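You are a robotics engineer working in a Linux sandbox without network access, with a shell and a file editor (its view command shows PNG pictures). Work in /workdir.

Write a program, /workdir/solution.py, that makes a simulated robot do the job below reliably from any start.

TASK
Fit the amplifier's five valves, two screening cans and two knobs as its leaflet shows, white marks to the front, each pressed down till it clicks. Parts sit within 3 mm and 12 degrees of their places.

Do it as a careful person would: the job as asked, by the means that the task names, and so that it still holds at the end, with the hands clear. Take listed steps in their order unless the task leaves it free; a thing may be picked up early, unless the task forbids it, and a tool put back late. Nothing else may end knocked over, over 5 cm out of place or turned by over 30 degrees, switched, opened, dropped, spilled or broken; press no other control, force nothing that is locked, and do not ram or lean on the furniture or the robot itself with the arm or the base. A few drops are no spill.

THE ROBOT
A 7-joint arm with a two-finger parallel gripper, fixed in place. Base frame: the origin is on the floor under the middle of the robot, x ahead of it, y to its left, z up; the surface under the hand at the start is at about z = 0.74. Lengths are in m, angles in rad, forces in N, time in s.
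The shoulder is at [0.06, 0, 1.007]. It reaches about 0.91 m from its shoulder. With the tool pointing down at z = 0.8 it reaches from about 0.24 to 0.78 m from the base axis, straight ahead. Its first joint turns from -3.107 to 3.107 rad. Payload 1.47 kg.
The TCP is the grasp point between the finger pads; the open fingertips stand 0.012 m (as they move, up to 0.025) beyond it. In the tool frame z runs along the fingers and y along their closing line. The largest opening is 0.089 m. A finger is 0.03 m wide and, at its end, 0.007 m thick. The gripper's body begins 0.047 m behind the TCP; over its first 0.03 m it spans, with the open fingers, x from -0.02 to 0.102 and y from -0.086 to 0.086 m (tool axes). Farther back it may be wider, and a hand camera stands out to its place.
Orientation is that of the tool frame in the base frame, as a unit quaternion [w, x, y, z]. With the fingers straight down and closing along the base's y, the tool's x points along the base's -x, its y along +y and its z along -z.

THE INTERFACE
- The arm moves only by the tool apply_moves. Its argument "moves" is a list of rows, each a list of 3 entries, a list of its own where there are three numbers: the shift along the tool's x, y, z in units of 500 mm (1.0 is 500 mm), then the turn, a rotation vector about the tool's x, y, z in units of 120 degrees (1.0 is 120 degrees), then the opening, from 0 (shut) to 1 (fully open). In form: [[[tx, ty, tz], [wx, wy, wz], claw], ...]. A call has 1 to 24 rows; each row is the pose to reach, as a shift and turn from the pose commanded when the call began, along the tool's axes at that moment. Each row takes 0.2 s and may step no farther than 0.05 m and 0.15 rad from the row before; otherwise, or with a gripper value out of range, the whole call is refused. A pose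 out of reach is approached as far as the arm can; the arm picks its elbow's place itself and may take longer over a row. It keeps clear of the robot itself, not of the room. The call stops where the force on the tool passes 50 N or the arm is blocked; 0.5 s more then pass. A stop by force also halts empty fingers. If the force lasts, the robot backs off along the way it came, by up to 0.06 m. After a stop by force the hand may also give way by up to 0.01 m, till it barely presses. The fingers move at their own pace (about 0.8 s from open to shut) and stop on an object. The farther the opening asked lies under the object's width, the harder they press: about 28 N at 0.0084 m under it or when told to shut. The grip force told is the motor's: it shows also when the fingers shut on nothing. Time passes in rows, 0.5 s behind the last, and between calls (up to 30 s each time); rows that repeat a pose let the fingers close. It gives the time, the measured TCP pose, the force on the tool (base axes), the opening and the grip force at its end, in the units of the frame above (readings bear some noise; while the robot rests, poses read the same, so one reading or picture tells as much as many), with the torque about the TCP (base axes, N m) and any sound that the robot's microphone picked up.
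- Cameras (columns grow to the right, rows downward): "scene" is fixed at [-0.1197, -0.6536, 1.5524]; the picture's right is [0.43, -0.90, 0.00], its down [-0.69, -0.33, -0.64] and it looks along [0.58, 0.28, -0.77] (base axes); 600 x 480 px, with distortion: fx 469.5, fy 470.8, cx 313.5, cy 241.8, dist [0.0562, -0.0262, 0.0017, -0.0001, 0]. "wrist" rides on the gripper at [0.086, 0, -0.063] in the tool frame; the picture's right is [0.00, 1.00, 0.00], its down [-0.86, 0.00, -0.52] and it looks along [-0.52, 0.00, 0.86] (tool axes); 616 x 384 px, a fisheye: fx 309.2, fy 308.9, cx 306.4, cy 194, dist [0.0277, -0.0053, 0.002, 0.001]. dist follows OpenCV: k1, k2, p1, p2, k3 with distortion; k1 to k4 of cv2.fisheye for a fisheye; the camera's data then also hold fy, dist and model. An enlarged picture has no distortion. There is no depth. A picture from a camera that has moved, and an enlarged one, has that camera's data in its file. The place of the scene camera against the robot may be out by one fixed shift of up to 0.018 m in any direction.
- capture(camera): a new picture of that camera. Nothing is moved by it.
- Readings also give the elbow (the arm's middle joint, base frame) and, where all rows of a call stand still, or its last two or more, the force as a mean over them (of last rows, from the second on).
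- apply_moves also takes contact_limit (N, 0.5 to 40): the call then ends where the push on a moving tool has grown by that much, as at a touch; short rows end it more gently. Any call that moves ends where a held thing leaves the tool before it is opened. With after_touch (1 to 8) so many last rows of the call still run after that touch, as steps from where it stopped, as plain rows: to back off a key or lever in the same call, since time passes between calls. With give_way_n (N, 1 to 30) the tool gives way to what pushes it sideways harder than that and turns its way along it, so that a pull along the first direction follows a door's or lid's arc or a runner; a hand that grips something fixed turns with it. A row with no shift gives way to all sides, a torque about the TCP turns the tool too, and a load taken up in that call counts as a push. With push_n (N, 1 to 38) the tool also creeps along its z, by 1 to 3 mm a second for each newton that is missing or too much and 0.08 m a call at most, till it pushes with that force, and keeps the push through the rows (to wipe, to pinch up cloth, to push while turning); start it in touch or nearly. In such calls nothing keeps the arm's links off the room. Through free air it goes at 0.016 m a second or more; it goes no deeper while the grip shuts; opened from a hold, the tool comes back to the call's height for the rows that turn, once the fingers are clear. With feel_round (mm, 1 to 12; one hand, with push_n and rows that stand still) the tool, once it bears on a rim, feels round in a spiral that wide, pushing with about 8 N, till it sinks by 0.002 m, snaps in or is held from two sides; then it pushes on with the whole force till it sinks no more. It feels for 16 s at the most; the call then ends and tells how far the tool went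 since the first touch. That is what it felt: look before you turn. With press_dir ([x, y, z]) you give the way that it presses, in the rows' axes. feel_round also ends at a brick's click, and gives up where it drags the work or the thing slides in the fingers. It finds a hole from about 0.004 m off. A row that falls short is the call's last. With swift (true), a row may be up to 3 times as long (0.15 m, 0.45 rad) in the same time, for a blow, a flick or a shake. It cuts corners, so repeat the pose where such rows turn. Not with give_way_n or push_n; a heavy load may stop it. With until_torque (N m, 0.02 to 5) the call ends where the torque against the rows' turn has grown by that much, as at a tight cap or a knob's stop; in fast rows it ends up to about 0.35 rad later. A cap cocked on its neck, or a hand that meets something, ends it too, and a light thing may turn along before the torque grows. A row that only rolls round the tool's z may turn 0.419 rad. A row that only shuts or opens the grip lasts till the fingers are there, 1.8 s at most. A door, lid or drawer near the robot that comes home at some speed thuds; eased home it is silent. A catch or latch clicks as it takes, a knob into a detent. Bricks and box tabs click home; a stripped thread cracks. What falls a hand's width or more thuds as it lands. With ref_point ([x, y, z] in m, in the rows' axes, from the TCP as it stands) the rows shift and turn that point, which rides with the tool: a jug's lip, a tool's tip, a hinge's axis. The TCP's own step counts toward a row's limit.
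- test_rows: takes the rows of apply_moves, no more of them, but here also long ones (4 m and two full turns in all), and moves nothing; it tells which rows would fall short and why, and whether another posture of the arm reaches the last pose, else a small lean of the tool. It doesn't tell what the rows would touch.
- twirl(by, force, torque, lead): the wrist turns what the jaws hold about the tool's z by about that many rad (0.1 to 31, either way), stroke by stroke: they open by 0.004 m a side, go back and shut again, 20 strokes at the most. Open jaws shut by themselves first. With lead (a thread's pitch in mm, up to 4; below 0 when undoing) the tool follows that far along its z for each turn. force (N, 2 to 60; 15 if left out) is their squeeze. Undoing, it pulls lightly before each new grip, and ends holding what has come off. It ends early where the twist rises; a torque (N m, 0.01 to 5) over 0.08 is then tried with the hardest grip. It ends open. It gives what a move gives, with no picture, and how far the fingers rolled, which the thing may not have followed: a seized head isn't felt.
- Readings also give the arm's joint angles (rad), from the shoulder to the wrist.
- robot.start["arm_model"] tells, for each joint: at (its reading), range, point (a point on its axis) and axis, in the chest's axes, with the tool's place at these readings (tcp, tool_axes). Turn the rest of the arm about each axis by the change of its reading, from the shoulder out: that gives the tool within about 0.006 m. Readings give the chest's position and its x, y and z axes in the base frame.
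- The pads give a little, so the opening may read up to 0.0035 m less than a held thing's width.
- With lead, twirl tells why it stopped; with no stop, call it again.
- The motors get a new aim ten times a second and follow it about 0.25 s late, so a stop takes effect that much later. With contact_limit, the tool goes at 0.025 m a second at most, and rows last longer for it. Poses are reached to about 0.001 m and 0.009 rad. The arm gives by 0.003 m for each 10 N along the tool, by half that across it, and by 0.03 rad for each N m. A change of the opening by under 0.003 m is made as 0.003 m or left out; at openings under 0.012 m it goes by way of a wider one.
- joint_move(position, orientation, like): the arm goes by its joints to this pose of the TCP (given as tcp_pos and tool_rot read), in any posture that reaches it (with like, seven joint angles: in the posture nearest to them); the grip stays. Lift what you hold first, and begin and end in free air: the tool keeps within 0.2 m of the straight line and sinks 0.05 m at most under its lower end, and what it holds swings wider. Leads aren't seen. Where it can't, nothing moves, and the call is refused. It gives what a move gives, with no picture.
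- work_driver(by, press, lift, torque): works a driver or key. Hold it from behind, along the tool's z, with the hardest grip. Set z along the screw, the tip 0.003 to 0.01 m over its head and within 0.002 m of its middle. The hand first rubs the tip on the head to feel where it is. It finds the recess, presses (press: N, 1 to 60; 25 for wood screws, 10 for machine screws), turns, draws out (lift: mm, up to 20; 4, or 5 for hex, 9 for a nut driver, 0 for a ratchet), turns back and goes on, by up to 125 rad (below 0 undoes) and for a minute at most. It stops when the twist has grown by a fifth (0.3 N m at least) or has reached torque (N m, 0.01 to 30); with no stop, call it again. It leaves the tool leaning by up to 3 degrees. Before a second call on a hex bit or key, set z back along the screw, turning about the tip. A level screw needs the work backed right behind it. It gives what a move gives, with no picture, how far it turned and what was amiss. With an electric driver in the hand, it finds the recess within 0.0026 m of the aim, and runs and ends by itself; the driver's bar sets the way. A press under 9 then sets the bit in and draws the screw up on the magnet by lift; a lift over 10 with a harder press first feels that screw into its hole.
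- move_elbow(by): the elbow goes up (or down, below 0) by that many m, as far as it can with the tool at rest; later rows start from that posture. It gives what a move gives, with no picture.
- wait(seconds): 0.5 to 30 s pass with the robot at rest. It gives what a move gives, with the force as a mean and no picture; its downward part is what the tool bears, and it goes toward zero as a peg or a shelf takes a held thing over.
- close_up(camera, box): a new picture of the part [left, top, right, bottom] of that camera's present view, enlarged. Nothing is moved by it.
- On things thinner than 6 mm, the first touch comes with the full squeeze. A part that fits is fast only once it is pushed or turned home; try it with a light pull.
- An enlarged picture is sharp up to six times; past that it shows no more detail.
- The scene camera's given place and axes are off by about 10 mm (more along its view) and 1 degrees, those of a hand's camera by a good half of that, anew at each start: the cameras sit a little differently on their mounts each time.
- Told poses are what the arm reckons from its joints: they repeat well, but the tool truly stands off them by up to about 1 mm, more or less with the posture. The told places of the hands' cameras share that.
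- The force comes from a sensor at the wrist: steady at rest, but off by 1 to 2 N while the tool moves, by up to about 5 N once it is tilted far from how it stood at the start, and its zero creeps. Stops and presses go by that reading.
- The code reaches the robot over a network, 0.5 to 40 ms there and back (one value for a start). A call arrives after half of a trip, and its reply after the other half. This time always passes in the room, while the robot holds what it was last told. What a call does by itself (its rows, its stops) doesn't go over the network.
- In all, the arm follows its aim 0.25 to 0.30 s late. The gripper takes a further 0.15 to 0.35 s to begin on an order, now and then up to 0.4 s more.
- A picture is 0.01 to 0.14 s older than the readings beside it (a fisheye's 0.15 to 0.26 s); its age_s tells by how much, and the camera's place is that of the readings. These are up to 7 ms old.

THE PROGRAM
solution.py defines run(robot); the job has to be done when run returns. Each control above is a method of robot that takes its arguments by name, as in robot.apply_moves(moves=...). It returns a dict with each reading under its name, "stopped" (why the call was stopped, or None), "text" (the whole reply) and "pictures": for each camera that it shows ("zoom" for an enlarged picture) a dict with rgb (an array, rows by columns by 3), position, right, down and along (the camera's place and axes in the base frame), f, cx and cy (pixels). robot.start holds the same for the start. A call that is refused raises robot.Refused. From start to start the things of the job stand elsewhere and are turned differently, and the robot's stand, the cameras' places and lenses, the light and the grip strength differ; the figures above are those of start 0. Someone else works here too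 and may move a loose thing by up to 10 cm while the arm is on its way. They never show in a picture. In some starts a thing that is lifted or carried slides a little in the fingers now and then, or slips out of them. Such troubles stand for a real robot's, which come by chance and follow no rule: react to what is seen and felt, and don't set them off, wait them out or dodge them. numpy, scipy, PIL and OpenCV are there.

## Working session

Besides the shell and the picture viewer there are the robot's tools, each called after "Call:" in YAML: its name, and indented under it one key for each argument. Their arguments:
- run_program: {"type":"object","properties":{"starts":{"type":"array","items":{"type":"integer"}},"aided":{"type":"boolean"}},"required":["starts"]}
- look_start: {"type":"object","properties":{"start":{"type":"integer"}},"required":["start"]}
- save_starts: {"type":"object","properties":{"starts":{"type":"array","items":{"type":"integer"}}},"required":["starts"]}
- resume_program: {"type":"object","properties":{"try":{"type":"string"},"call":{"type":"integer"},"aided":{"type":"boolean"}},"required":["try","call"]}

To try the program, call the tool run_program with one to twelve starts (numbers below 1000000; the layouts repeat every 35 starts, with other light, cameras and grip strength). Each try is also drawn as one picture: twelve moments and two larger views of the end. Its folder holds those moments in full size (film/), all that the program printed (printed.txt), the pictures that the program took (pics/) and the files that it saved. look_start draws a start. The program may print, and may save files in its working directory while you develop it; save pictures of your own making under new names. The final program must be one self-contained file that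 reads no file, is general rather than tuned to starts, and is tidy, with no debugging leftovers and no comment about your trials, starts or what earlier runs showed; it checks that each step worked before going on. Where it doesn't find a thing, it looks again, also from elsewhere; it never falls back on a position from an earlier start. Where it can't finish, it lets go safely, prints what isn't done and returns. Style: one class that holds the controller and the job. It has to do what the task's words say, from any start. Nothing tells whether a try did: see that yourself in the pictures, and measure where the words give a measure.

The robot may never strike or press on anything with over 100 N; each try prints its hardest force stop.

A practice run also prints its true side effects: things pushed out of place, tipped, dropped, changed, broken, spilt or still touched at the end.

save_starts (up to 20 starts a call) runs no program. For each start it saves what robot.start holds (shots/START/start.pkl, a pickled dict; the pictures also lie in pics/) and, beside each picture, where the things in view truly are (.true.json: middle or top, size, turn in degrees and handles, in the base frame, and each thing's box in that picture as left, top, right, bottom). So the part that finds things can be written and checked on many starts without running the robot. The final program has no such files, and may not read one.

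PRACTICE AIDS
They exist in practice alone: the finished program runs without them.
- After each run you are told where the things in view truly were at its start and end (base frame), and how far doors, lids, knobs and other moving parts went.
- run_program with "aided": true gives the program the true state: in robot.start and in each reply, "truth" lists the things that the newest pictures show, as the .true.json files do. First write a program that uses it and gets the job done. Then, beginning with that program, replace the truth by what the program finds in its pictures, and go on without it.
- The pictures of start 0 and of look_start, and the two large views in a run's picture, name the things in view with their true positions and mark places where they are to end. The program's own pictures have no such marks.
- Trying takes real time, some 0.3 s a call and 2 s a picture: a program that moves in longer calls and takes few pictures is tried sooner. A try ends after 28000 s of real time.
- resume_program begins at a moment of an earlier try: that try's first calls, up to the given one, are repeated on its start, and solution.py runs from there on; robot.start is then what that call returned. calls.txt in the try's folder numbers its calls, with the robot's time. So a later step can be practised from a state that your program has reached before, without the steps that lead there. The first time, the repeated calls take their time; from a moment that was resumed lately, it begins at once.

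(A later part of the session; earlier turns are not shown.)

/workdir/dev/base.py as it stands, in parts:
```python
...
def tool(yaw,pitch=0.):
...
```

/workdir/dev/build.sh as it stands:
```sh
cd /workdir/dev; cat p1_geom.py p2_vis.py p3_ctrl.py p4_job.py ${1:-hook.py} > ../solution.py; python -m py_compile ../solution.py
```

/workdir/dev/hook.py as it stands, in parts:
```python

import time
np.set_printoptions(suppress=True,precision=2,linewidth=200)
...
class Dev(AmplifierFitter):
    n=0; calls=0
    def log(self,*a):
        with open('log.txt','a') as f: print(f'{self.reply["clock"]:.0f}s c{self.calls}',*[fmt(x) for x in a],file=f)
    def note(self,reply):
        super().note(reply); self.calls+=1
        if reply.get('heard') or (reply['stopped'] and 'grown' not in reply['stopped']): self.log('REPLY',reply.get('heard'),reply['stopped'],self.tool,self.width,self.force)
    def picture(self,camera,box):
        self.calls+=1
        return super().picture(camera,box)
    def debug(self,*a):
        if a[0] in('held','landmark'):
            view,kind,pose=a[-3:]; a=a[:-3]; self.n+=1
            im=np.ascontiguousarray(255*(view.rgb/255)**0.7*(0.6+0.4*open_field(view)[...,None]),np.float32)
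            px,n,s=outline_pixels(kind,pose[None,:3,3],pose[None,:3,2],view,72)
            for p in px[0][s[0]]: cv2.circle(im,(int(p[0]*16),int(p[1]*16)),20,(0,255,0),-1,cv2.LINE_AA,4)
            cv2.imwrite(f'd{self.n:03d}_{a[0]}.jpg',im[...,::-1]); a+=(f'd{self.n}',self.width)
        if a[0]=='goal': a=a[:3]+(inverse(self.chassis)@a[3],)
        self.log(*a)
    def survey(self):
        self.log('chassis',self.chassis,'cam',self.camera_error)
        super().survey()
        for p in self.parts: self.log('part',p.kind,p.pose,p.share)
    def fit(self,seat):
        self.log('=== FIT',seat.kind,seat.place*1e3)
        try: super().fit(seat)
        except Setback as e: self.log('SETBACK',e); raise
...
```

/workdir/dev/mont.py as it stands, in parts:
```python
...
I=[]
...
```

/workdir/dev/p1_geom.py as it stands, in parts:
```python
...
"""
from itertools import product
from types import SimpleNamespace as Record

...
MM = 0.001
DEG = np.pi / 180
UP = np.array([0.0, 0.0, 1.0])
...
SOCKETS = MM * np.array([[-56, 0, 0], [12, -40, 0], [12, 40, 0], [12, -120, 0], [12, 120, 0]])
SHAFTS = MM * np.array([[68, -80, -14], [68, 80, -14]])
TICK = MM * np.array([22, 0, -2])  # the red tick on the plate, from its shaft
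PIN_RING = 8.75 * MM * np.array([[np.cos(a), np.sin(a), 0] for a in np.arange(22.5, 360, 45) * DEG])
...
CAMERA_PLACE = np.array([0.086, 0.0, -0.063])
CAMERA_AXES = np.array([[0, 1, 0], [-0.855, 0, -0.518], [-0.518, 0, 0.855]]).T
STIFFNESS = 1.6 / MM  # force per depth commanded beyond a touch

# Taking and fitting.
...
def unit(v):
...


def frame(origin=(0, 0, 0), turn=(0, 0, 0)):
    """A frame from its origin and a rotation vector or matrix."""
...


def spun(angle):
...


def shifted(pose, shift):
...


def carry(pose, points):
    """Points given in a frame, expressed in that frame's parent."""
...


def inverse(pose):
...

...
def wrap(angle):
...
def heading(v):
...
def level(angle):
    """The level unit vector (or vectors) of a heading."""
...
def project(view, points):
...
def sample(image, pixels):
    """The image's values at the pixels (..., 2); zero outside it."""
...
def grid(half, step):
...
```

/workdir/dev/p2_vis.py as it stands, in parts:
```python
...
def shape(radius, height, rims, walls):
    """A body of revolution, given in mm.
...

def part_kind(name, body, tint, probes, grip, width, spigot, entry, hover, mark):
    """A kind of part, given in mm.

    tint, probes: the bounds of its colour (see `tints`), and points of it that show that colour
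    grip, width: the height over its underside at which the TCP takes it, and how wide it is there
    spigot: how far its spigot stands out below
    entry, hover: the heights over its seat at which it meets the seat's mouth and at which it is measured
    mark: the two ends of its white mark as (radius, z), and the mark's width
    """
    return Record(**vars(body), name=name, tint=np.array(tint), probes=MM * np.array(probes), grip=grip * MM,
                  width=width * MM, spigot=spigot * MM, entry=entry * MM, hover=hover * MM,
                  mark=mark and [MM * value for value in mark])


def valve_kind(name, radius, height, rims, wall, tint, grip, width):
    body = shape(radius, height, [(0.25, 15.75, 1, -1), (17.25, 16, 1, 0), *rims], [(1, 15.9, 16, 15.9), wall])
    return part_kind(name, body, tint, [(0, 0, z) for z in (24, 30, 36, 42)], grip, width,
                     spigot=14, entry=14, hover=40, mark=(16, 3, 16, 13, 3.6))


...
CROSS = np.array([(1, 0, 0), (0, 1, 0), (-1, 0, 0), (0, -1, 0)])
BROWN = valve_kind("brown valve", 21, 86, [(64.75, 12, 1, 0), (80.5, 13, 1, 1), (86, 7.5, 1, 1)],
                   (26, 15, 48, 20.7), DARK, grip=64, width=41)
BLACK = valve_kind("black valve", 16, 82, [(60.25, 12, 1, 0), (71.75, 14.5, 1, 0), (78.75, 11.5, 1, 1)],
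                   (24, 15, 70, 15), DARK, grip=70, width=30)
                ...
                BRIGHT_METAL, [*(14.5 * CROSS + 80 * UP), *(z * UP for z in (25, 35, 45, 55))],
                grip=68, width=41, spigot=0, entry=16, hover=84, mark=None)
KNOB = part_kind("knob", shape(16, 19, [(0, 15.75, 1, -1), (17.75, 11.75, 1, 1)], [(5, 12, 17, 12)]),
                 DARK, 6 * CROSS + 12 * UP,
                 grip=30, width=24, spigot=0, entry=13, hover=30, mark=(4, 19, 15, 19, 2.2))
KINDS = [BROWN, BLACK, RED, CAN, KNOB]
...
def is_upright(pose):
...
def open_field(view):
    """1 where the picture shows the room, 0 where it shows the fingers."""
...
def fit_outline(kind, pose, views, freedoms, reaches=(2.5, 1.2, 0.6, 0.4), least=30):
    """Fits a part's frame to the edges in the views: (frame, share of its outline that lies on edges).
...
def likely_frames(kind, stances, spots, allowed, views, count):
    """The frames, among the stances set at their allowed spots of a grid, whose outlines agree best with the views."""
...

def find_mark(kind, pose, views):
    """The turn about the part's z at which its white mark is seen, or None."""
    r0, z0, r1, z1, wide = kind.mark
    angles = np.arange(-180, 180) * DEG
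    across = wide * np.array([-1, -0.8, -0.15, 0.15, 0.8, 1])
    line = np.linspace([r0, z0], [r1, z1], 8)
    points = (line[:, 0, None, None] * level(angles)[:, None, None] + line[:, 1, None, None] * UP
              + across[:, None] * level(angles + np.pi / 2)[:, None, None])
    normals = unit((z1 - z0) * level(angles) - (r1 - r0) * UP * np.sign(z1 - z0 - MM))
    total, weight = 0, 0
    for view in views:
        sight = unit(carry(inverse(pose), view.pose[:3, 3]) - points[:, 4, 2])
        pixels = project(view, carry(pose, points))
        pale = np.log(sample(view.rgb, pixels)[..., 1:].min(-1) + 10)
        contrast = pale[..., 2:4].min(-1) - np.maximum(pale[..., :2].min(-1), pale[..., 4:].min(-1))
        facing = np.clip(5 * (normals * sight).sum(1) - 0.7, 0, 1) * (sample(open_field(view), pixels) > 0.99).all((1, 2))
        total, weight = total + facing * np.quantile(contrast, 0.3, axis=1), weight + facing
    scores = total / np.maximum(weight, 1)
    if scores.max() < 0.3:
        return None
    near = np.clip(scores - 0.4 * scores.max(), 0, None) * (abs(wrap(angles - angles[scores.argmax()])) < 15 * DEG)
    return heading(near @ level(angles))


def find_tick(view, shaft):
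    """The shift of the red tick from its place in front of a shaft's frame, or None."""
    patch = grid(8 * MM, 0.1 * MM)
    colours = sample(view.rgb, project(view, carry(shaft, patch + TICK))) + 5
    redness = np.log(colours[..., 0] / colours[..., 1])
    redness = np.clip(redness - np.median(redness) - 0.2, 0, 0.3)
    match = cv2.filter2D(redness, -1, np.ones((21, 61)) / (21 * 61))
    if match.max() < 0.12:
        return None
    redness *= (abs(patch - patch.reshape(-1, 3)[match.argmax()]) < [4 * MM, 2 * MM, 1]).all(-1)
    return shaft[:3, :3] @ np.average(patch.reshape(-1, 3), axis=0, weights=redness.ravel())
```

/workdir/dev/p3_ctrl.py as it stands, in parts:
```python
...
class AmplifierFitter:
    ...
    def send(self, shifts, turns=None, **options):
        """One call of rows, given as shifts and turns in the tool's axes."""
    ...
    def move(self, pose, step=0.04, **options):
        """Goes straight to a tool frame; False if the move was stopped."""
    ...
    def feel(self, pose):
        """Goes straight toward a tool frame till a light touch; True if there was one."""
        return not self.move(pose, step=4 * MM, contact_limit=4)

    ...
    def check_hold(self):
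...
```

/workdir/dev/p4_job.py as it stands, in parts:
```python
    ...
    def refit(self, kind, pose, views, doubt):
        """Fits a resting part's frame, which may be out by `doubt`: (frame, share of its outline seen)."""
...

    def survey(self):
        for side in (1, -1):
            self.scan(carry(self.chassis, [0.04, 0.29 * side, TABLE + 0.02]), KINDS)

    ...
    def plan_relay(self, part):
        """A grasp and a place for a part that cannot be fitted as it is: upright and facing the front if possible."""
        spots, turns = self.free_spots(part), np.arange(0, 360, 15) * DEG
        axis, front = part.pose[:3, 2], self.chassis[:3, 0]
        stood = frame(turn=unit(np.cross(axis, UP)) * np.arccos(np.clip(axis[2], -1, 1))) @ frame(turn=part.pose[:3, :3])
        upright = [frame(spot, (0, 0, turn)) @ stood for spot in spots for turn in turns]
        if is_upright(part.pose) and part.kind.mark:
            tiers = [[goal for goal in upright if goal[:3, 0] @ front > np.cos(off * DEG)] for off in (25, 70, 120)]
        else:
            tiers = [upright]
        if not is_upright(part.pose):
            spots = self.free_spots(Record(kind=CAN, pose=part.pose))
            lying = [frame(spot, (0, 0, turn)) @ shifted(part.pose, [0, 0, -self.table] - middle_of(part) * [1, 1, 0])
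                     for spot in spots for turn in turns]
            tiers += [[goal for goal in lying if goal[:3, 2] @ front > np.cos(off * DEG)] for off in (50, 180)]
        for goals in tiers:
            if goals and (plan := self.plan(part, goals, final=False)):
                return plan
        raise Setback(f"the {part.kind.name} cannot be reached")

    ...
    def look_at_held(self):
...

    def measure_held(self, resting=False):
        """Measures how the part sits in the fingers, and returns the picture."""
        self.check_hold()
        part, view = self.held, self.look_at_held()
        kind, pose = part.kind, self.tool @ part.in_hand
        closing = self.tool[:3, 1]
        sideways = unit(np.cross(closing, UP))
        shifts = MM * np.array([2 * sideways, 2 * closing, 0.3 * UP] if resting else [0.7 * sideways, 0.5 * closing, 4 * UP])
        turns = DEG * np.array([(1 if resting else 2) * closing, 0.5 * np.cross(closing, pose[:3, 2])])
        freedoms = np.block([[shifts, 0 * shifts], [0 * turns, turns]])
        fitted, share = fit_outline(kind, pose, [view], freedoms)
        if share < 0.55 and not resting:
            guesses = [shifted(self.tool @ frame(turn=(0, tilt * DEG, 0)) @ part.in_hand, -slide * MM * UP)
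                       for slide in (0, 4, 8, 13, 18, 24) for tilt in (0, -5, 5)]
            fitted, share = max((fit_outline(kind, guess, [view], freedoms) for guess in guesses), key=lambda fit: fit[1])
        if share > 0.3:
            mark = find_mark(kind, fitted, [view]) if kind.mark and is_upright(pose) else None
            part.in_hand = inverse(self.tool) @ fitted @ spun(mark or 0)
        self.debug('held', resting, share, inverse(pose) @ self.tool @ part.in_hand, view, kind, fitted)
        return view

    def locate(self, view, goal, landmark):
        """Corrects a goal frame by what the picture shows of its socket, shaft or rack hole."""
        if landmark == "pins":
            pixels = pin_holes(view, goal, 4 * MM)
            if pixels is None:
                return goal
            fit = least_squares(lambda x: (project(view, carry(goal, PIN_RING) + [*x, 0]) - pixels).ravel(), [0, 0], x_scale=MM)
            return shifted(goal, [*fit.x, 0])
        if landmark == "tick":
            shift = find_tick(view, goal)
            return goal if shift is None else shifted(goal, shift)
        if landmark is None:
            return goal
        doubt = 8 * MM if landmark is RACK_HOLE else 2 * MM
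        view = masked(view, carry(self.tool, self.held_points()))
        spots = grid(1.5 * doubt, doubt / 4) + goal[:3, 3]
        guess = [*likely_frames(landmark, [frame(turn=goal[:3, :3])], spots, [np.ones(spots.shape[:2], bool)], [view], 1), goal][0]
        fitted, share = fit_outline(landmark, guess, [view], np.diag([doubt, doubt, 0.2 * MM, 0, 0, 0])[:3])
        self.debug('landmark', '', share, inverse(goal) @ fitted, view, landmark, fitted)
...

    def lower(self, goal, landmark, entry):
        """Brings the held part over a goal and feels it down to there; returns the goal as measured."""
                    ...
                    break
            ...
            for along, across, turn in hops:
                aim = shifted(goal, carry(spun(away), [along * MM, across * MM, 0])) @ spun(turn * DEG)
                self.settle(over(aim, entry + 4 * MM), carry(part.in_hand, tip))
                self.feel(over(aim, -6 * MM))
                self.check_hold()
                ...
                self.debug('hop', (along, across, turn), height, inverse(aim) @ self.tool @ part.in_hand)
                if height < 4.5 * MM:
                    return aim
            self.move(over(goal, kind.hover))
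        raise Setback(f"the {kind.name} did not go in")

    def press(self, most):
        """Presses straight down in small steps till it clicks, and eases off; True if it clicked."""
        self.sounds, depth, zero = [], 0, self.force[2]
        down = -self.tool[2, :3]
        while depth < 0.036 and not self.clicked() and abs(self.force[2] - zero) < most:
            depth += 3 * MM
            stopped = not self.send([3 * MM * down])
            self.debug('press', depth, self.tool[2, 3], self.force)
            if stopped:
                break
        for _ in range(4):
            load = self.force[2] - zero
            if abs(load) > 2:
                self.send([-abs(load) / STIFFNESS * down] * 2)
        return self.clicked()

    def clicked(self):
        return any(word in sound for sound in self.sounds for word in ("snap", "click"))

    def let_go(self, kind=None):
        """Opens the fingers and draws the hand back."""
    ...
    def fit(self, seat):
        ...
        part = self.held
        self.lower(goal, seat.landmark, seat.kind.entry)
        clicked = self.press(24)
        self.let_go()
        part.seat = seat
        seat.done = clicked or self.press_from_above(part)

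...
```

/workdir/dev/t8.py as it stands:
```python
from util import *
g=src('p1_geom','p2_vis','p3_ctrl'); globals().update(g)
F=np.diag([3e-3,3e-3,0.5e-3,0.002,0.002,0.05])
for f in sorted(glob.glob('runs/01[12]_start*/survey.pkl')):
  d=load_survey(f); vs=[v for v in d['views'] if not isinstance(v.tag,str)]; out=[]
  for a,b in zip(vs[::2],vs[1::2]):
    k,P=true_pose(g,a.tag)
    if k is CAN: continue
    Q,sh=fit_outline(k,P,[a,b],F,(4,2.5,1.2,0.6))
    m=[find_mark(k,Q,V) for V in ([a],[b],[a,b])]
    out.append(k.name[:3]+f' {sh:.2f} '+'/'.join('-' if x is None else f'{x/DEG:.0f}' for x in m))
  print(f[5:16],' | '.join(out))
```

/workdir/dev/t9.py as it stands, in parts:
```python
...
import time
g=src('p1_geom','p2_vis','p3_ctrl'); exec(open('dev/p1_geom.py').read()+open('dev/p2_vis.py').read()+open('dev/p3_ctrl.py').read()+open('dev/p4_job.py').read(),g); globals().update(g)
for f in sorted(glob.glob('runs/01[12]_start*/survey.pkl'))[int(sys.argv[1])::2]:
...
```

```bash
cd /workdir; R=runs/014_start2; python dev/mont.py view/a.png 4 480 $R/d002*jpg $R/d004*jpg $R/d005*jpg $R/d007*jpg $R/d015*jpg $R/d016*jpg $R/d022*jpg $R/d023*jpg $R/d024*jpg $R/d025*jpg
```

```text
(no output)
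```

View /workdir/view/a.png

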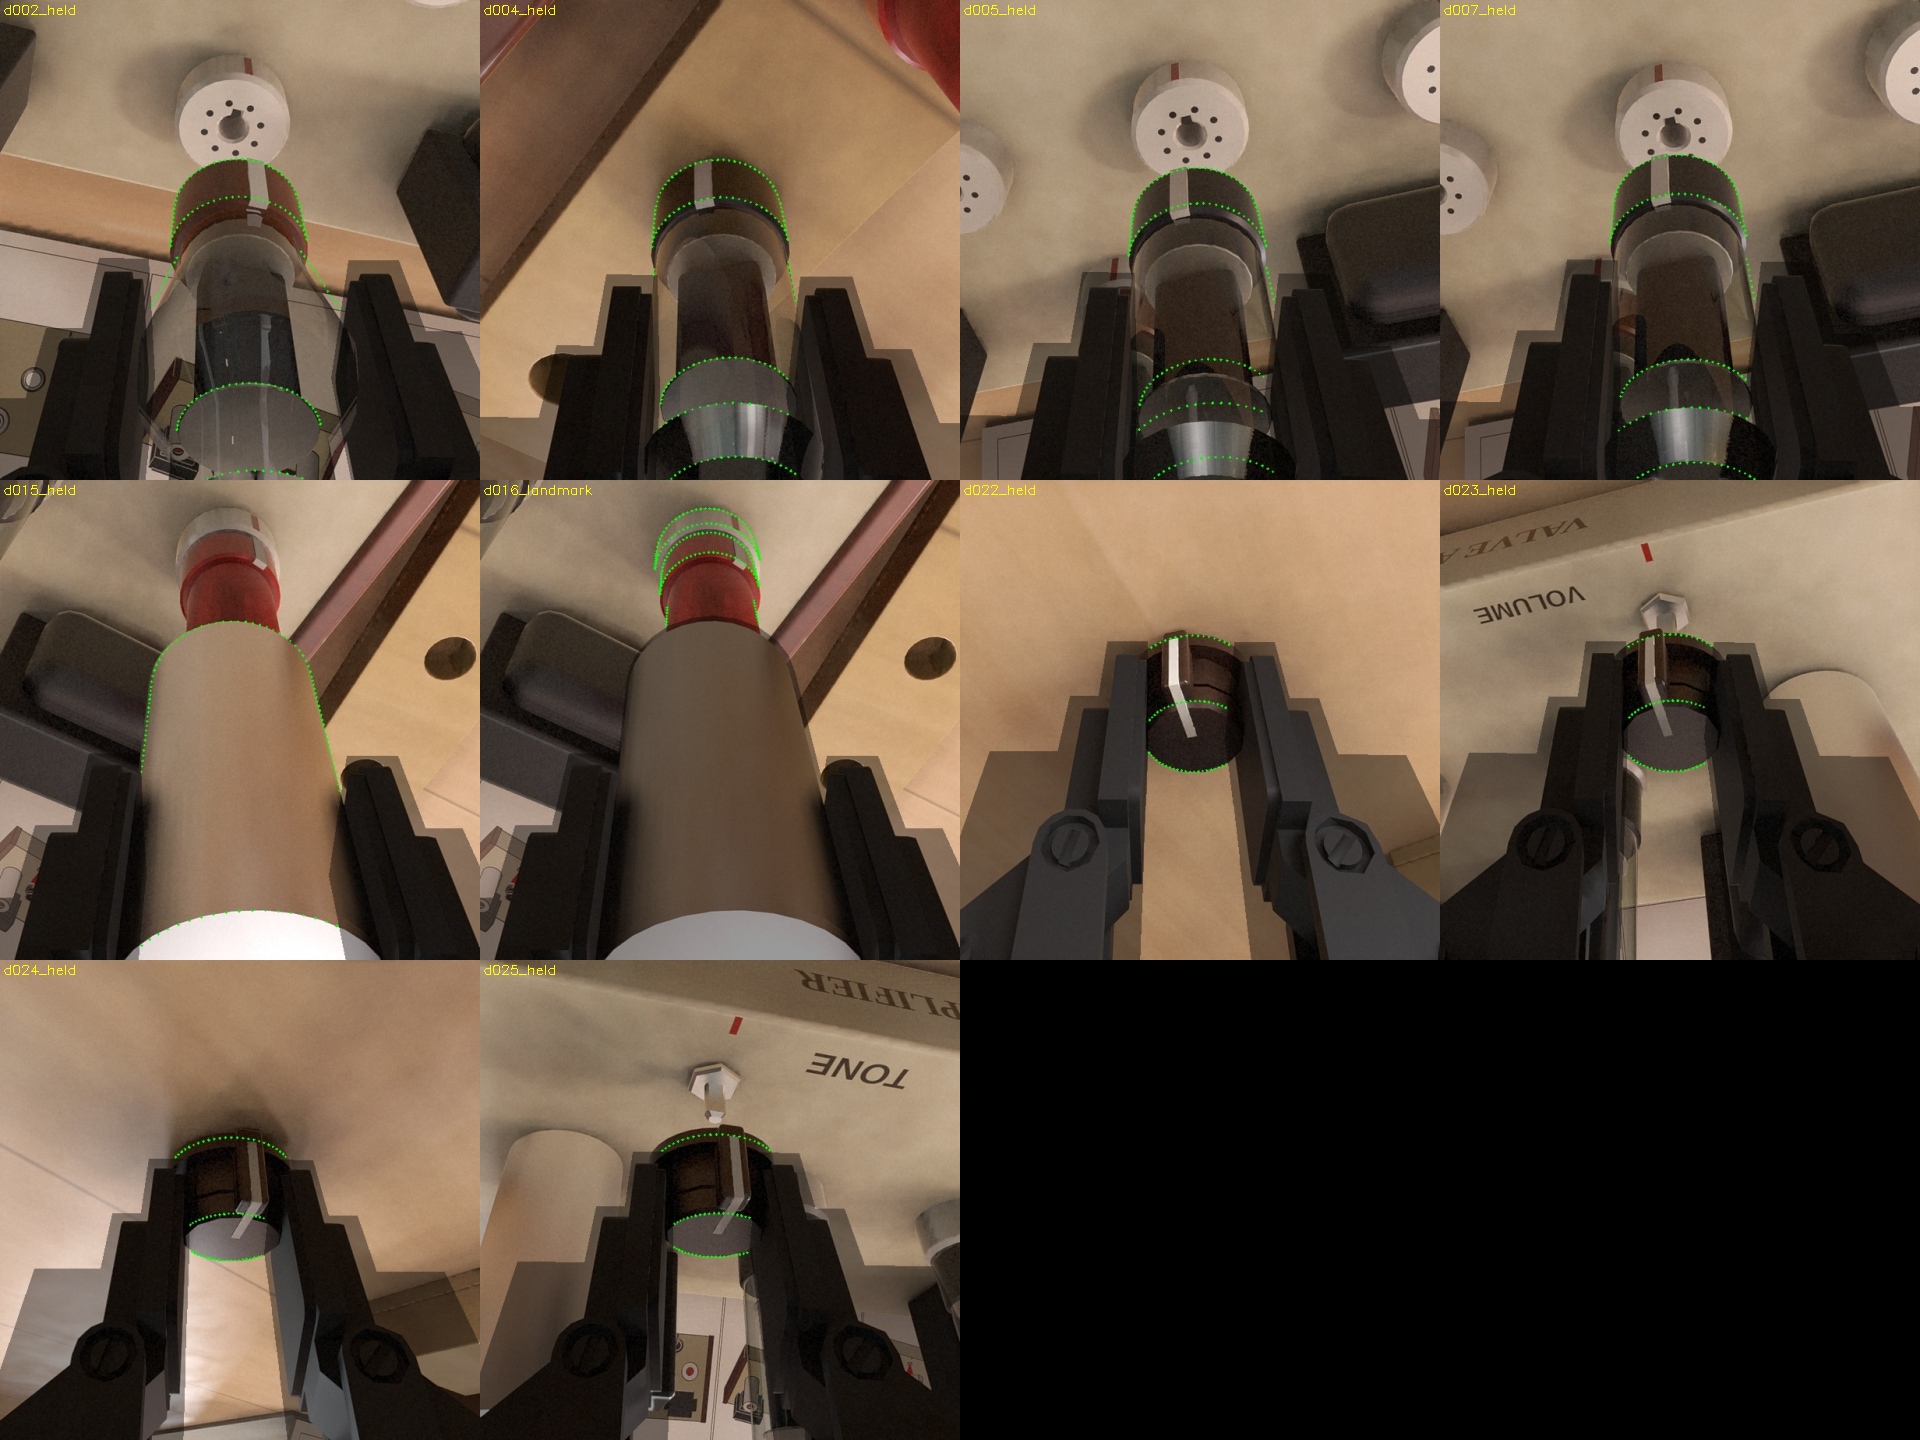

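```bash
cd /workdir; python - <<'E'
s=open('dev/p1_geom.py').read()
s=s.replace("SHAFTS = MM * np.array([[68, -80, -14], [68, 80, -14]])\nTICK = MM * np.array([22, 0, -2])","SHAFTS = MM * np.array([[68, -80, -12], [68, 80, -12]])\nTICK = MM * np.array([22, 0, -4])")
s=s.replace("STIFFNESS = 1.6 / MM  # force per depth commanded beyond a touch\n","")
open('dev/p1_geom.py','w').write(s)

s=open('dev/p2_vis.py').read()
s=s.replace("    mark: the two ends of its white mark as (radius, z), and the mark's width\n","    marks: the strokes of its white mark, each as radius and z of one end and of the other, and its width\n")
s=s.replace("entry, hover, mark):","entry, hover, marks):").replace("mark=mark and [MM * value for value in mark])","marks=[MM * np.array(stroke) for stroke in marks])")
s=s.replace("mark=(16, 3, 16, 13, 3.6))","marks=[(16, 3, 16, 13, 3.6)])").replace("mark=None)","marks=[])")
s=s.replace("entry=13, hover=30, mark=(4, 19, 15, 19, 2.2))","entry=11.5, hover=28, marks=[(15, 19.2, 4, 19.2, 2.2), (18, 6, 18, 16, 2.2)])")
s=s.replace("shape(16, 19, [(0, 15.75, 1, -1), (17.75, 11.75, 1, 1)], [(5, 12, 17, 12)])","shape(16, 19, [(0, 15.75, 1, -1), (4.25, 16, 1, 0), (19, 10.75, 1, 1)], [(5, 12, 17, 12)])")
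s=s.replace("[(64.75, 12, 1, 0), (80.5, 13, 1, 1), (86, 7.5, 1, 1)]","[(25.6, 12, 1, 0), (64.75, 12, 1, 0), (80.5, 13, 1, 1), (86, 7.5, 1, 1)]")
s=s.replace("[(60.25, 12, 1, 0), (71.75, 14.5, 1, 0), (78.75, 11.5, 1, 1)]","[(25.25, 12, 1, 0), (60.25, 12, 1, 0), (71.75, 14.5, 1, 0), (78.75, 11.5, 1, 1)]")
a=s.index('def find_mark'); b=s.index('def find_tick')
s=s[:a]+'''def find_mark(kind, pose, views):
    """The turn about the part's z at which its white mark is seen, or None."""
    angles = np.arange(-180, 180) * DEG
    outward, across = level(angles), level(angles + np.pi / 2)
    total, weight = 0, 0
    for (r0, z0, r1, z1, wide), view in product(kind.marks, views):
        line = np.array([r * outward + z * UP for r, z in np.linspace([r0, z0], [r1, z1], 8)])
        points = np.array([line + share * wide * across for share in (-1, -0.8, -0.15, 0.15, 0.8, 1)])
        pixels = project(view, carry(pose, points))
        pale = np.log(sample(view.rgb, pixels)[..., 1:].min(-1) + 10)
        contrast = pale[2:4].min(0) - np.maximum(pale[:2].min(0), pale[4:].min(0))
        sight = unit(carry(inverse(pose), view.pose[:3, 3]) - line.mean(0))
        facing = (unit((z1 - z0) * outward + (r0 - r1) * UP) * sight).sum(1)
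        seen = np.clip(5 * facing - 0.7, 0, 1) * (sample(open_field(view), pixels) > 0.99).all((0, 1))
        total, weight = total + seen * np.quantile(contrast, 0.3, axis=0), weight + seen
    scores = total / np.maximum(weight, 1)
    if scores.max() < 0.25:
        return None
    near = np.clip(scores - 0.4 * scores.max(), 0, None) * (abs(wrap(angles - angles[scores.argmax()])) < 15 * DEG)
    return heading(near @ outward)


'''+s[b:]
open('dev/p2_vis.py','w').write(s)

s=open('dev/p4_job.py').read()
s=s.replace("kind.mark ","kind.marks ").replace("kind.mark:","kind.marks:")
a=s.index('    def measure_held'); b=s.index('    def locate')
s=s[:a]+'''    def measure_held(self, resting=False):
        """Measures how the part sits in the fingers, and returns the picture."""
        self.check_hold()
        part, view = self.held, self.look_at_held()
        kind, pose = part.kind, self.tool @ part.in_hand
        closing = self.tool[:3, 1]
        sideways = unit(np.cross(closing, UP))

        def fit(guess, aside, across, down, pivot):
            shifts = MM * np.array([aside * sideways, across * closing, down * UP])
            turns = DEG * np.array([pivot * closing, 0.5 * np.cross(closing, pose[:3, 2])])
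            return fit_outline(kind, guess, [view], np.block([[shifts, 0 * shifts], [0 * turns, turns]]))

        if resting:
            fitted, share = max((fit(shifted(pose, k * 3 * MM * sideways), 2, 2, 0.3, 1) for k in (0, 1, -1)),
                                key=lambda found: found[1])
        else:
            fitted, share = fit(pose, 0.3, 0.5, 0.3, 0.3)
            if share < part.clarity - 0.08:
                stances = [self.tool @ frame(turn=(0, pivot * DEG, 0)) @ part.in_hand for pivot in range(-24, 25, 3)]
                spots = grid(22 * MM, MM) @ [sideways, UP, closing] - 8 * MM * UP
                guesses = likely_frames(kind, stances, spots, [abs(spots @ sideways) < 14 * MM] * len(stances), [view], 5)
                slid = max((fit(guess, 2, 0.5, 2, 2) for guess in [pose, *guesses]), key=lambda found: found[1])
                if slid[1] > share + 0.05:
                    fitted, share = slid
        part.clarity = share if resting else max(share, part.clarity - 0.05)
        if share > 0.3:
            mark = find_mark(kind, fitted, [view]) if kind.marks and is_upright(fitted) else None
            part.in_hand = inverse(self.tool) @ fitted @ spun(mark or 0)
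        self.debug('held', resting, share, inverse(pose) @ self.tool @ part.in_hand, pose, view, kind, fitted)
        return view

'''+s[b:]
a=s.index('    def press(self'); b=s.index('    def clicked')
s=s[:a]+'''    def press(self, most):
        """Presses straight down in small steps till it clicks, and eases off; True if it clicked."""
        self.sounds, start, zero, sent = [], self.tool[:3, 3], self.force, np.zeros(3)
        for _ in range(16):
            load = self.force - zero
            if self.clicked() or load[2] > most or start[2] - self.tool[2, 3] > 5 * MM:
                break
            step = np.r_[np.clip(0.25 * load[:2], -1, 1), -2.5] * MM
            if not self.send([step @ self.tool[:3, :3]]):
                return self.clicked()
            sent += step
            self.debug('press', sent[2], self.tool[2, 3], self.force)
        back = 0.9 * (self.tool[:3, 3] - start - sent) @ self.tool[:3, :3]
        self.send([back / 2, back, back])
        self.debug('eased', self.tool[2, 3], self.force)
        return self.clicked()

'''+s[b:]
s=s.replace('''        return any(word in sound for sound in self.sounds for word in ("snap", "click"))''','''        heard = re.findall("snap|click|pop", " ".join(self.sounds))
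        return bool(heard) and heard[-1] != "pop"''')
s=s.replace('''        self.lower(goal, seat.landmark, seat.kind.entry)
        clicked = self.press(24)
        self.let_go()
        part.seat = seat
''','''        goal = self.lower(goal, seat.landmark, seat.kind.entry)
        clicked = self.press(26)
        self.let_go()
        part.seat, part.pose = seat, goal
''')
s=s.replace('''                if height < 4.5 * MM:
                    return aim
''','''                if height < max(4.5 * MM, entry - 8 * MM):
                    return aim
                if abs(height - entry) < 6 * MM:
                    sight = carry(part.in_hand, [0, 0, 0]) - CAMERA_PLACE
                    part.in_hand = shifted(part.in_hand, sight * (entry - height) / (self.tool[2, :3] @ sight))
''')
open('dev/p4_job.py','w').write(s)
s=open('dev/p1_geom.py').read()
s=s.replace('from itertools import product\n','import re\nfrom itertools import product\n')
open('dev/p1_geom.py','w').write(s)

s=open('dev/hook.py').read()
s=s.replace("            view,kind,pose=a[-3:]; a=a[:-3]; self.n+=1\n","""            view,kind,pose=a[-3:]; a=a[:-3]; self.n+=1
            if a[0]=='held':
                pickle.dump(dict(rgb=cv2.imencode('.png',view.rgb.astype(np.uint8))[1],view={k:getattr(view,k) for k in ('f','centre','pose','tool','width')},kind=kind.name,prior=a[-1],fitted=pose,resting=a[1]),open(f'd{self.n:03d}.pkl','wb')); a=a[:-1]
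""").replace("import time","import time, pickle").replace("im[...,::-1])","im[...,::-1].astype(np.uint8))").replace("'grown' not in","'as much as was asked' not in")
s=s.replace("        self.log(*a)\n","""        if a[0]=='press': self.pr=getattr(self,'pr','')+f' {a[2]*1e3:.1f}:{a[3][2]:.0f}/{np.hypot(*a[3][:2]):.0f}'; return
        if a[0]=='eased': a=a+(self.pr,); self.pr=''
        self.log(*a)
""")
open('dev/hook.py','w').write(s)
E
sh dev/build.sh; python dev/t8.py 2>&1 | head -5
```

```text
011_start0/ bla 0.87 -/-1/-1 | red 0.90 -0/-/-0 | kno 0.66 -1/-0/-1 | bro 0.55 -6/-1/-4 | bla 0.90 0/-/1 | red 0.91 -/-1/-1 | kno 0.66 -1/2/0
011_start26 kno 0.78 -1/-0/-1 | bla 0.84 -/-1/-1 | red 0.88 -0/-/-0 | bro 0.66 -/-0/-2 | bla 0.87 -0/0/0 | red 0.73 -/-0/-0 | kno 0.74 -2/2/1
012_start11 kno 0.79 -2/1/0 | red 0.67 1/-/1 | bla 0.82 -/0/-0 | bro 0.84 -1/-1/-1 | bla 0.78 -0/-/1 | red 0.88 -/-1/-1 | kno 0.67 1/-6/-2
012_start13 red 0.87 -1/-/-1 | bla 0.85 -0/-0/-1 | kno 0.85 -0/0/-0 | red 0.90 -/-0/-0 | bla 0.88 -0/-/-0 | bro 0.87 0/-/0 | kno 0.89 -0/0/0
012_start17 kno 0.82 -0/1/0 | bla 0.77 -0/1/0 | red 0.72 1/-/1 | kno 0.69 1/2/1 | bro 0.87 -1/-0/-1 | bla 0.89 0/-/0 | red 0.86 -/-0/-0
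```

Call:
run_program:
  starts: [1,3,5]

```text
start 1: the program ran to its end; ended at 1154 s after 865 calls; force stops 0; side effects: none; picture: runs/015_start1/film.png
truly, at the start (base frame, m): brown based valve middle [0.667, 0.104, 0.798], turned -69.0 degrees; black based valve middle [0.592, 0.103, 0.796], turned -39.0 degrees; black based valve middle [0.629, -0.347, 0.796], turned -137.0 degrees; red valve middle [0.554, -0.351, 0.784], turned -52.0 degrees; red valve middle [0.517, 0.102, 0.784], turned -124.0 degrees; screening can middle [0.614, 0.202, 0.76], turned 38.0 degrees; screening can middle [0.664, -0.467, 0.76], turned 151.0 degrees; pointer knob middle [0.517, 0.215, 0.749], turned 129.0 degrees; pointer knob middle [0.409, -0.422, 0.749], turned -42.0 degrees; short valve rack middle [0.592, -0.349, 0.751], turned -87.0 degrees; amplifier chassis middle [0.6, -0.12, 0.792], turned -90.0 degrees; amplifier leaflet middle [0.834, -0.122, 0.873], turned -92.0 degrees
truly, at the end (base frame, m): brown based valve middle [0.656, -0.12, 0.838], turned -94.0 degrees; black based valve middle [0.588, -0.08, 0.836], turned -90.0 degrees; black based valve middle [0.588, -0.16, 0.836], turned -90.0 degrees; red valve middle [0.588, -0.24, 0.824], turned -90.0 degrees; red valve middle [0.588, 0.0, 0.824], turned -85.0 degrees; screening can middle [0.588, 0.0, 0.826], turned -150.0 degrees; screening can middle [0.588, -0.24, 0.826], turned 36.0 degrees; pointer knob middle [0.531, -0.04, 0.799], turned -91.0 degrees; pointer knob middle [0.531, -0.2, 0.799], turned -92.0 degrees; amplifier chassis middle [0.6, -0.12, 0.792], turned -90.0 degrees; short valve rack middle [0.592, -0.349, 0.751], turned -87.0 degrees; amplifier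 leaflet middle [0.834, -0.122, 0.873], turned -92.0 degrees; long valve rack middle [0.592, 0.103, 0.751], turned -89.0 degrees
brown valve True
black valve True
black valve True
red valve True
red valve True
screening can True
the screening can could not be set up for fitting
the screening can was not where it had been
screening can True
knob True
knob True

start 3: the program ran to its end; ended at 631 s after 475 calls; force stops 0; side effects: none; picture: runs/015_start3/film.png
truly, at the start (base frame, m): brown based valve middle [0.691, 0.123, 0.798], turned -68.0 degrees; black based valve middle [0.616, 0.119, 0.796], turned -38.0 degrees; black based valve middle [0.585, -0.351, 0.796], turned -131.0 degrees; red valve middle [0.511, -0.362, 0.784], turned -46.0 degrees; red valve middle [0.549, 0.11, 0.784], turned 164.0 degrees; screening can middle [0.623, 0.244, 0.78], turned -53.0 degrees; screening can middle [0.621, -0.464, 0.78], turned -87.0 degrees; pointer knob middle [0.427, 0.177, 0.749], turned -83.0 degrees; pointer knob middle [0.424, -0.437, 0.749], turned -86.0 degrees; amplifier chassis middle [0.6, -0.12, 0.792], turned -90.0 degrees
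truly, at the end (base frame, m): brown based valve middle [0.656, -0.12, 0.838], turned -90.0 degrees; black based valve middle [0.588, -0.08, 0.836], turned -91.0 degrees; black based valve middle [0.588, -0.16, 0.836], turned -90.0 degrees; red valve middle [0.588, -0.24, 0.824], turned -94.0 degrees; screening can middle [0.588, 0.0, 0.826], turned 156.0 degrees; screening can middle [0.588, -0.24, 0.826], turned 123.0 degrees; pointer knob middle [0.531, -0.04, 0.799], turned -90.0 degrees; pointer knob middle [0.531, -0.2, 0.799], turned -90.0 degrees; amplifier chassis middle [0.6, -0.12, 0.792], turned -90.0 degrees; short valve rack middle [0.548, -0.357, 0.751], turned -81.0 degrees; amplifier leaflet middle [0.861, -0.242, 0.873], turned -102.0 degrees; long valve rack middle [0.616, 0.119, 0.751], turned -88.0 degrees
brown valve True
black valve True
black valve True
red valve True
red valve True
screening can True
screening can True
knob True
knob True

start 5: the program ran to its end; ended at 614 s after 434 calls; force stops 0; side effects: none; picture: runs/015_start5/film.png
truly, at the start (base frame, m): brown based valve middle [0.608, 0.26, 0.798], turned 35.0 degrees; black based valve middle [0.54, 0.26, 0.796], turned -38.0 degrees; black based valve middle [0.599, -0.21, 0.796], turned -140.0 degrees; red valve middle [0.524, -0.211, 0.784], turned -55.0 degrees; red valve middle [0.465, 0.257, 0.784], turned -123.0 degrees; screening can middle [0.571, 0.358, 0.78], turned -114.0 degrees; screening can middle [0.606, -0.322, 0.78], turned -55.0 degrees; pointer knob middle [0.384, 0.365, 0.749], turned -129.0 degrees; pointer knob middle [0.469, -0.336, 0.749], turned -55.0 degrees; amplifier chassis middle [0.55, 0.03, 0.792],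 turned -90.0 degrees; short valve rack middle [0.561, -0.211, 0.751], turned -90.0 degrees; amplifier leaflet middle [0.85, 0.045, 0.873], turned -87.0 degrees; long valve rack middle [0.54, 0.26, 0.751], turned -88.0 degrees
truly, at the end (base frame, m): brown based valve middle [0.606, 0.03, 0.838], turned -89.0 degrees; black based valve middle [0.538, 0.07, 0.836], turned -90.0 degrees; black based valve middle [0.538, -0.01, 0.836], turned -89.0 degrees; red valve middle [0.538, -0.09, 0.824], turned -90.0 degrees; red valve middle [0.538, 0.15, 0.824], turned -90.0 degrees; screening can middle [0.538, 0.15, 0.826], turned 111.0 degrees; screening can middle [0.538, -0.09, 0.826], turned 155.0 degrees; pointer knob middle [0.481, 0.11, 0.799], turned -89.0 degrees; pointer knob middle [0.481, -0.05, 0.799], turned -85.0 degrees; amplifier chassis middle [0.55, 0.03, 0.792], turned -90.0 degrees; short valve rack middle [0.561, -0.211, 0.751], turned -90.0 degrees; long valve rack middle [0.539, 0.26, 0.751], turned -88.0 degrees; amplifier leaflet middle [0.85, 0.045, 0.873], turned -87.0 degrees
brown valve True
black valve True
black valve True
red valve True
red valve True
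screening can True
screening can True
knob True
knob True
```

```bash
cd /workdir; cat > dev/lg.py <<'E'
import sys,re,glob
# compact per-part summary of run logs
for d in sys.argv[1:]:
    out=[]; cur=None
    for l in open(d+'/log.txt'):
        w=l.split()
        if '=== FIT' in l: cur=[w[4][:3]+'@'+w[1]+':']; out.append(cur)
        elif cur is None: continue
        elif w[2]=='plan': cur.append('P' if w[3]=='True' else 'R')
        elif w[2]=='hop': cur.append('h%.1f'%(1e3*float(re.search(r'\) (\S+)',l).group(1))))
        elif w[2]=='held':
            v=[float(x) for x in re.findall(r'-?\d+\.\d*',l.split('[[')[1].split(']]')[0])]
            big=max(map(abs,v[:3]))>1.6 or max(map(abs,v[3:]))>3 or float(w[4])<0.65
            if big: cur.append(f"{'G' if w[3]=='True' else 'S'}({float(w[4]):.2f} {' '.join('%.0f'%x for x in v)} {w[-2]})")
        elif w[2]=='REPLY': cur.append(w[3] if w[3]!='None' else 'STOP['+' '.join(w[4:14])+']')
        elif w[2]=='eased': cur.append('F'+w[-1].split(':')[1])
        elif w[2]=='SETBACK': cur.append('!!'+' '.join(w[3:])+'!!')
        elif w[2]=='NOTE': cur.append('<'+' '.join(w[3:])+'>')
    print(d.split('/')[-1],' | '.join(' '.join(c) for c in out))
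E
python dev/lg.py runs/015*; awk '/FIT screening can \[ 12/{f=1} /FIT knob/{f=0} f' runs/015_start1/log.txt | grep -v "goal\|eased" | cut -c1-190
```

```text
015_start1 bro@c35: P h0.8 snap F26/6 | bla@c75: P S(0.94 3 0 -1 -1 4 -2 d4) h0.9 snap F24/4 | bla@c121: P h1.6 snap F22/5 | red@c164: P h13.9 h9.9 h7.3 S(0.96 1 -1 -6 -1 -1 -2 d10) h1.1 snap F24/4 | red@c228: P h1.0 snap F23/5 | scr@c271: R h0.2 P h1.5 snap F15/4 | scr@c354: R G(0.65 -0 -1 0 0 0 0 d19) h-0.8 R S(0.83 -3 -0 0 -0 4 -0 d22) h-0.2 R h0.3 R h-0.4 R h-0.0 !!the screening can could not be set up for fitting!! | scr@c560: R h-0.9 R !!the screening can was not where it had been!! | scr@c622: R h1.0 P h1.6 snap F17/3 | kno@c710: P S(0.93 -1 -0 -2 -0 2 -3 d38) h1.1 F29/4 snap F28/6 | kno@c780: P h9.8 h13.2 h10.1 h7.9 h12.8 h13.9 h12.2 h2.4 snap F25/5
015_start3 bro@c35: P h0.6 snap F24/4 | bla@c78: P h2.4 snap F24/5 | bla@c119: P h1.1 snap F23/5 | red@c162: P S(0.95 0 -2 0 0 1 1 d8) h1.4 snap F25/4 | red@c211: P h1.5 snap F21/2 | scr@c253: P h1.8 snap F20/3 | scr@c301: P S(0.92 -0 -2 0 -0 -0 -0 d15) h1.6 snap F20/3 | kno@c350: P h11.2 h11.6 h11.4 h11.4 h11.6 h11.7 h0.8 snap F16/4 | kno@c430: P h0.6 snap F24/2
015_start5 bro@c35: P S(0.83 0 -2 0 -0 -0 -0 d2) h1.2 snap F22/6 | bla@c81: P h0.7 snap F25/5 | bla@c117: P h1.3 snap F23/7 | red@c159: P h0.9 snap F22/5 | red@c198: P h0.5 snap F24/5 | scr@c233: P h1.5 snap F15/5 | scr@c281: P h15.6 h1.5 snap F22/3 | kno@c332: P h0.9 snap F17/5 | kno@c373: P h9.7 h12.9 h11.7 h1.0 snap F29/7
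471s c354 === FIT screening can [ 12. 120. -16.]
485s c362 plan False [[ 9.1  0.  53.6] [  0. -75.   0.]] [[ 428.9 -279.4  761.7] [-10.8 -89.3 -10.9]]
505s c377 held True 0.6457 [[-0.2 -0.6  0.4] [0.  0.3 0. ]] d19 0.0409
513s c381 held False 0.9132 [[-0.1  1.1 -0. ] [0.2 0.  0. ]] d20 0.0409
528s c393 hop (0, 0, 0) -0.0008 [[-0.8  0.1  0.5] [-0.3  0.  -0.1]]
543s c403 plan False [[ 8.5  0.  56.7] [ 132.7    0.1 -121.6]] [[ 468.9 -179.7  760.5] [-11.1 -89.4 -11.2]]
560s c416 held True 0.8575 [[-0.4  0.7  0.3] [0.2 0.2 0. ]] d21 0.0399
563s c420 held False 0.8256 [[-3.  -0.4  0.2] [-0.2  3.5 -0. ]] d22 0.0399
569s c426 held False 0.8359 [[-0.1  0.5 -0.2] [0.1 0.1 0. ]] d23 0.0399
583s c437 hop (0, 0, 0) -0.0002 [[-0.2  0.5  0.1] [-0.2 -0.1 -0.1]]
600s c447 plan False [[ 8.8  0.  56.8] [ 132.7    0.1 -121.6]] [[ 428.7 -279.8  760.4] [-11.3 -89.6 -11.4]]
616s c459 held True 0.9460 [[-0.1  0.6  0.2] [-0.   0.2  0. ]] d24 0.0399
620s c463 held False 0.7908 [[-0.1  0.2  0.1] [0.  0.1 0. ]] d25 0.0399
637s c475 hop (0, 0, 0) 0.0003 [[ 0.3 -0.1 -0.8] [-0.  -0.1 -0.1]]
654s c485 plan False [[ 8.8  0.  56.8] [ 132.6    0.2 -121.5]] [[ 468.8 -179.8  760.4] [-11.2 -89.6 -11.4]]
674s c502 held True 0.9010 [[-0.   0.8 -0.1] [0.1 0.1 0. ]] d26 0.0399
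678s c506 held False 0.7823 [[-0.1  0.1 -0.2] [0.1 0.1 0. ]] d27 0.0399
694s c518 hop (0, 0, 0) -0.0004 [[-0.4  0.2 -0.7] [-0.2  0.1 -0. ]]
711s c528 plan False [[ 8.9  0.  56.8] [ 132.6    0.3 -121.5]] [[ 428.7 -279.8  760.2] [-11.2 -89.6 -11.6]]
729s c542 held True 0.9335 [[-0.2  0.1  0.2] [-0.   0.2 -0. ]] d28 0.0399
734s c546 held False 0.7993 [[-0.2  0.1 -0.2] [-0.  0. -0.]] d29 0.0399
750s c558 hop (0, 0, 0) -0.0000 [[-0.   0.7  0.3] [ 0.4 -0.1 -0. ]]
753s c560 SETBACK the screening can could not be set up for fitting
753s c560 === FIT screening can [ 12. 120. -16.]
767s c568 plan False [[ 8.5  0.  56.7] [ 132.6    0.3 -121.5]] [[ 468.9 -179.5  760.6] [-10.8 -89.6 -11.2]]
788s c585 held True 0.8728 [[-0.1  0.3  0.4] [-0.1  0.2 -0. ]] d30 0.0399
792s c589 held False 0.7998 [[-1.4  0.1 -0. ] [-0.  -1.1  0. ]] d31 0.0399
807s c601 hop (0, 0, 0) -0.0009 [[-0.9 -0.1 -0.2] [-0.   0.2  0. ]]
824s c611 plan False [[ 8.5  0.  56.7] [ 132.6    0.3 -121.5]] [[ 428.8 -279.5  760.6] [-10.8 -89.6 -11.2]]
844s c622 SETBACK the screening can was not where it had been
844s c622 === FIT screening can [ 12. 120. -16.]
860s c629 plan False [[11.2 -0.  61.2] [  -0. -115.   -0.]] [[ 390.  -269.8  740. ] [  0.    0.  -99.8]]
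879s c646 held True 0.9547 [[0.1 1.2 0.3] [ 0.3 -0.  -0. ]] d32 0.0409
885s c650 held False 0.9697 [[-1.   0.1  0. ] [-0.   0.2 -0. ]] d33 0.0409
900s c662 hop (0, 0, 0) 0.0010 [[ 0.3 -0.2  1. ] [ 0.2  0.2 -0.2]]
919s c672 plan True [[ 0.  0. 68.] [180.   0.   0.]] [[ 588. -240.  786.] [  -0.    -0.  -150.1]]
942s c686 held True 0.8960 [[-0.4 -0.5 -0.1] [-0.1  0.  -0. ]] d34 0.0409
947s c690 held False 0.9026 [[-0.4  0.1  0.1] [ 0.2  0.1 -0. ]] d35 0.0409
947s c690 landmark  0.8090 [[ 0.5 -0.1 -0. ] [0. 0. 0.]] d36 0.0409
963s c702 hop (0, 0, 0) 0.0016 [[-0.2  0.5  1.6] [ 0.3 -0.2 -0. ]]
966s c707 REPLY snap None [[ 587.1 -240.4  854.8] [-46.9 173.4  -0.2]] 0.0409 [-3.   1.2 16.7]
```

```bash
cd /workdir; python - <<'E'
s=open('dev/p4_job.py').read()
a=s.index('    def press(self'); b=s.index('    def clicked')
s=s[:a]+'''    def nudge(self, shift):
        """Shifts the commanded pose, in the base axes."""
        return self.send([shift @ self.tool[:3, :3]])

    def press(self, most):
        """Presses straight down in small steps till it clicks or slides, and eases off; True if it clicked."""
        start = self.tool[2, 3]
        for _ in range(16):
            load = self.force - self.free_force
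            if self.clicked() or load[2] > most or start - self.tool[2, 3] > 5 * MM:
                break
            if not self.nudge(np.r_[np.clip(0.25 * load[:2], -1, 1), -2.5] * MM):
                break
            self.debug('press', 0, self.tool[2, 3], self.force)
        self.ease_off()
        self.debug('eased', self.tool[2, 3], self.force)
        return self.clicked()

    def ease_off(self):
        """Takes back the push, stopping short of a pull."""
        for _ in range(6):
            load = self.force - self.free_force
            if load[2] < 3:
                break
            self.nudge(load * [0.2, 0.2, 0.36] * MM)

'''+s[b:]
s=s.replace('''                if abs(height - entry) < 6 * MM:
''','''                if self.test_feel:
                    self.send(np.zeros((3, 3)), push_n=8, feel_round=5, press_dir=(-self.tool[2, :3]).tolist())
                    self.debug('NOTE', self.reply['text'].split('clock')[0][:400].replace('\\n', ' '))
                    height = (self.tool @ part.in_hand)[2, 3] - goal[2, 3]
                    self.debug('hop', (9, 9, 9), height, inverse(aim) @ self.tool @ part.in_hand, self.force)
                    self.ease_off()
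                    self.debug('NOTE', self.force)
                    if height < max(4.5 * MM, entry - 8 * MM):
                        return aim
                if abs(height - entry) < 6 * MM:
''')
s=s.replace('''@ spun(turn * DEG)
''','''@ spun(turn * DEG)
                if self.test_feel and (along, across, turn) == (0, 0, 0): aim = shifted(aim, 2.3 * MM * level(np.random.rand() * 6.3))
''')
open('dev/p4_job.py','w').write(s)
s=open('dev/p3_ctrl.py').read()
s=s.replace('''        return not self.move(pose, step=4 * MM, contact_limit=4)''','''        self.free_force, self.sounds = self.force, []
        return not self.move(pose, step=4 * MM, contact_limit=4)''')
open('dev/p3_ctrl.py','w').write(s)
s=open('dev/hook.py').read()
s=s.replace("n=0; calls=0","n=0; calls=0; test_feel=True")
s=s.replace("    def survey(self):","""    def refit(self,kind,pose,views,doubt):
        r=super().refit(kind,pose,views,doubt)
        if views[0].f>700: self.debug('refit',kind,r[1],inverse(pose)@r[0],views[-1],kind,r[0])
        return r
    def survey(self):""").replace("('held','landmark')","('held','landmark','refit')")
open('dev/hook.py','w').write(s)
E
sh dev/build.sh; R=runs/015_start3;  python dev/mont.py view/a.png 4 480 $R/d007*jpg $R/d008*jpg $R/d014*jpg $R/d015*jpg runs/015_start1/d0{03,04,38,40}*jpg
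```

```text
(no output)
```

Call:
run_program:
  starts: [9]

```text
start 9: the program ran to its end; ended at 715 s after 503 calls; force stops 0; side effects: none; picture: runs/016_start9/film.png
truly, at the start (base frame, m): brown based valve middle [0.629, 0.319, 0.798], turned -70.0 degrees; black based valve middle [0.554, 0.319, 0.796], turned -40.0 degrees; black based valve middle [0.57, -0.163, 0.796], turned -139.0 degrees; red valve middle [0.495, -0.164, 0.784], turned -54.0 degrees; red valve middle [0.479, 0.32, 0.784], turned -125.0 degrees; screening can middle [0.614, 0.441, 0.78], turned -59.0 degrees; screening can middle [0.691, -0.223, 0.78], turned -85.0 degrees; pointer knob middle [0.471, 0.403, 0.749], turned -137.0 degrees; pointer knob middle [0.524, -0.256, 0.749], turned -19.0 degrees; short valve rack middle [0.533, -0.164, 0.751], turned -89.0 degrees; amplifier chassis middle [0.6, 0.08, 0.792], turned -90.0 degrees
truly, at the end (base frame, m): brown based valve middle [0.656, 0.08, 0.838], turned -90.0 degrees; black based valve middle [0.588, 0.12, 0.836], turned -91.0 degrees; black based valve middle [0.588, 0.04, 0.836], turned -88.0 degrees; red valve middle [0.588, -0.04, 0.824], turned -89.0 degrees; red valve middle [0.588, 0.2, 0.824], turned -90.0 degrees; screening can middle [0.588, 0.2, 0.826], turned 86.0 degrees; screening can middle [0.588, -0.04, 0.826], turned 134.0 degrees; pointer knob middle [0.531, 0.16, 0.799], turned -90.0 degrees; pointer knob middle [0.531, 0.0, 0.799], turned -91.0 degrees; amplifier chassis middle [0.6, 0.08, 0.792], turned -90.0 degrees; short valve rack middle [0.533, -0.164, 0.751], turned -89.0 degrees; amplifier leaflet middle [0.868, 0.071, 0.873], turned -86.0 degrees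; long valve rack middle [0.554, 0.319, 0.751], turned -90.0 degrees
brown valve True
black valve True
black valve True
red valve True
red valve True
the screening can was not where it had been
screening can True
screening can True
knob True
knob True
```

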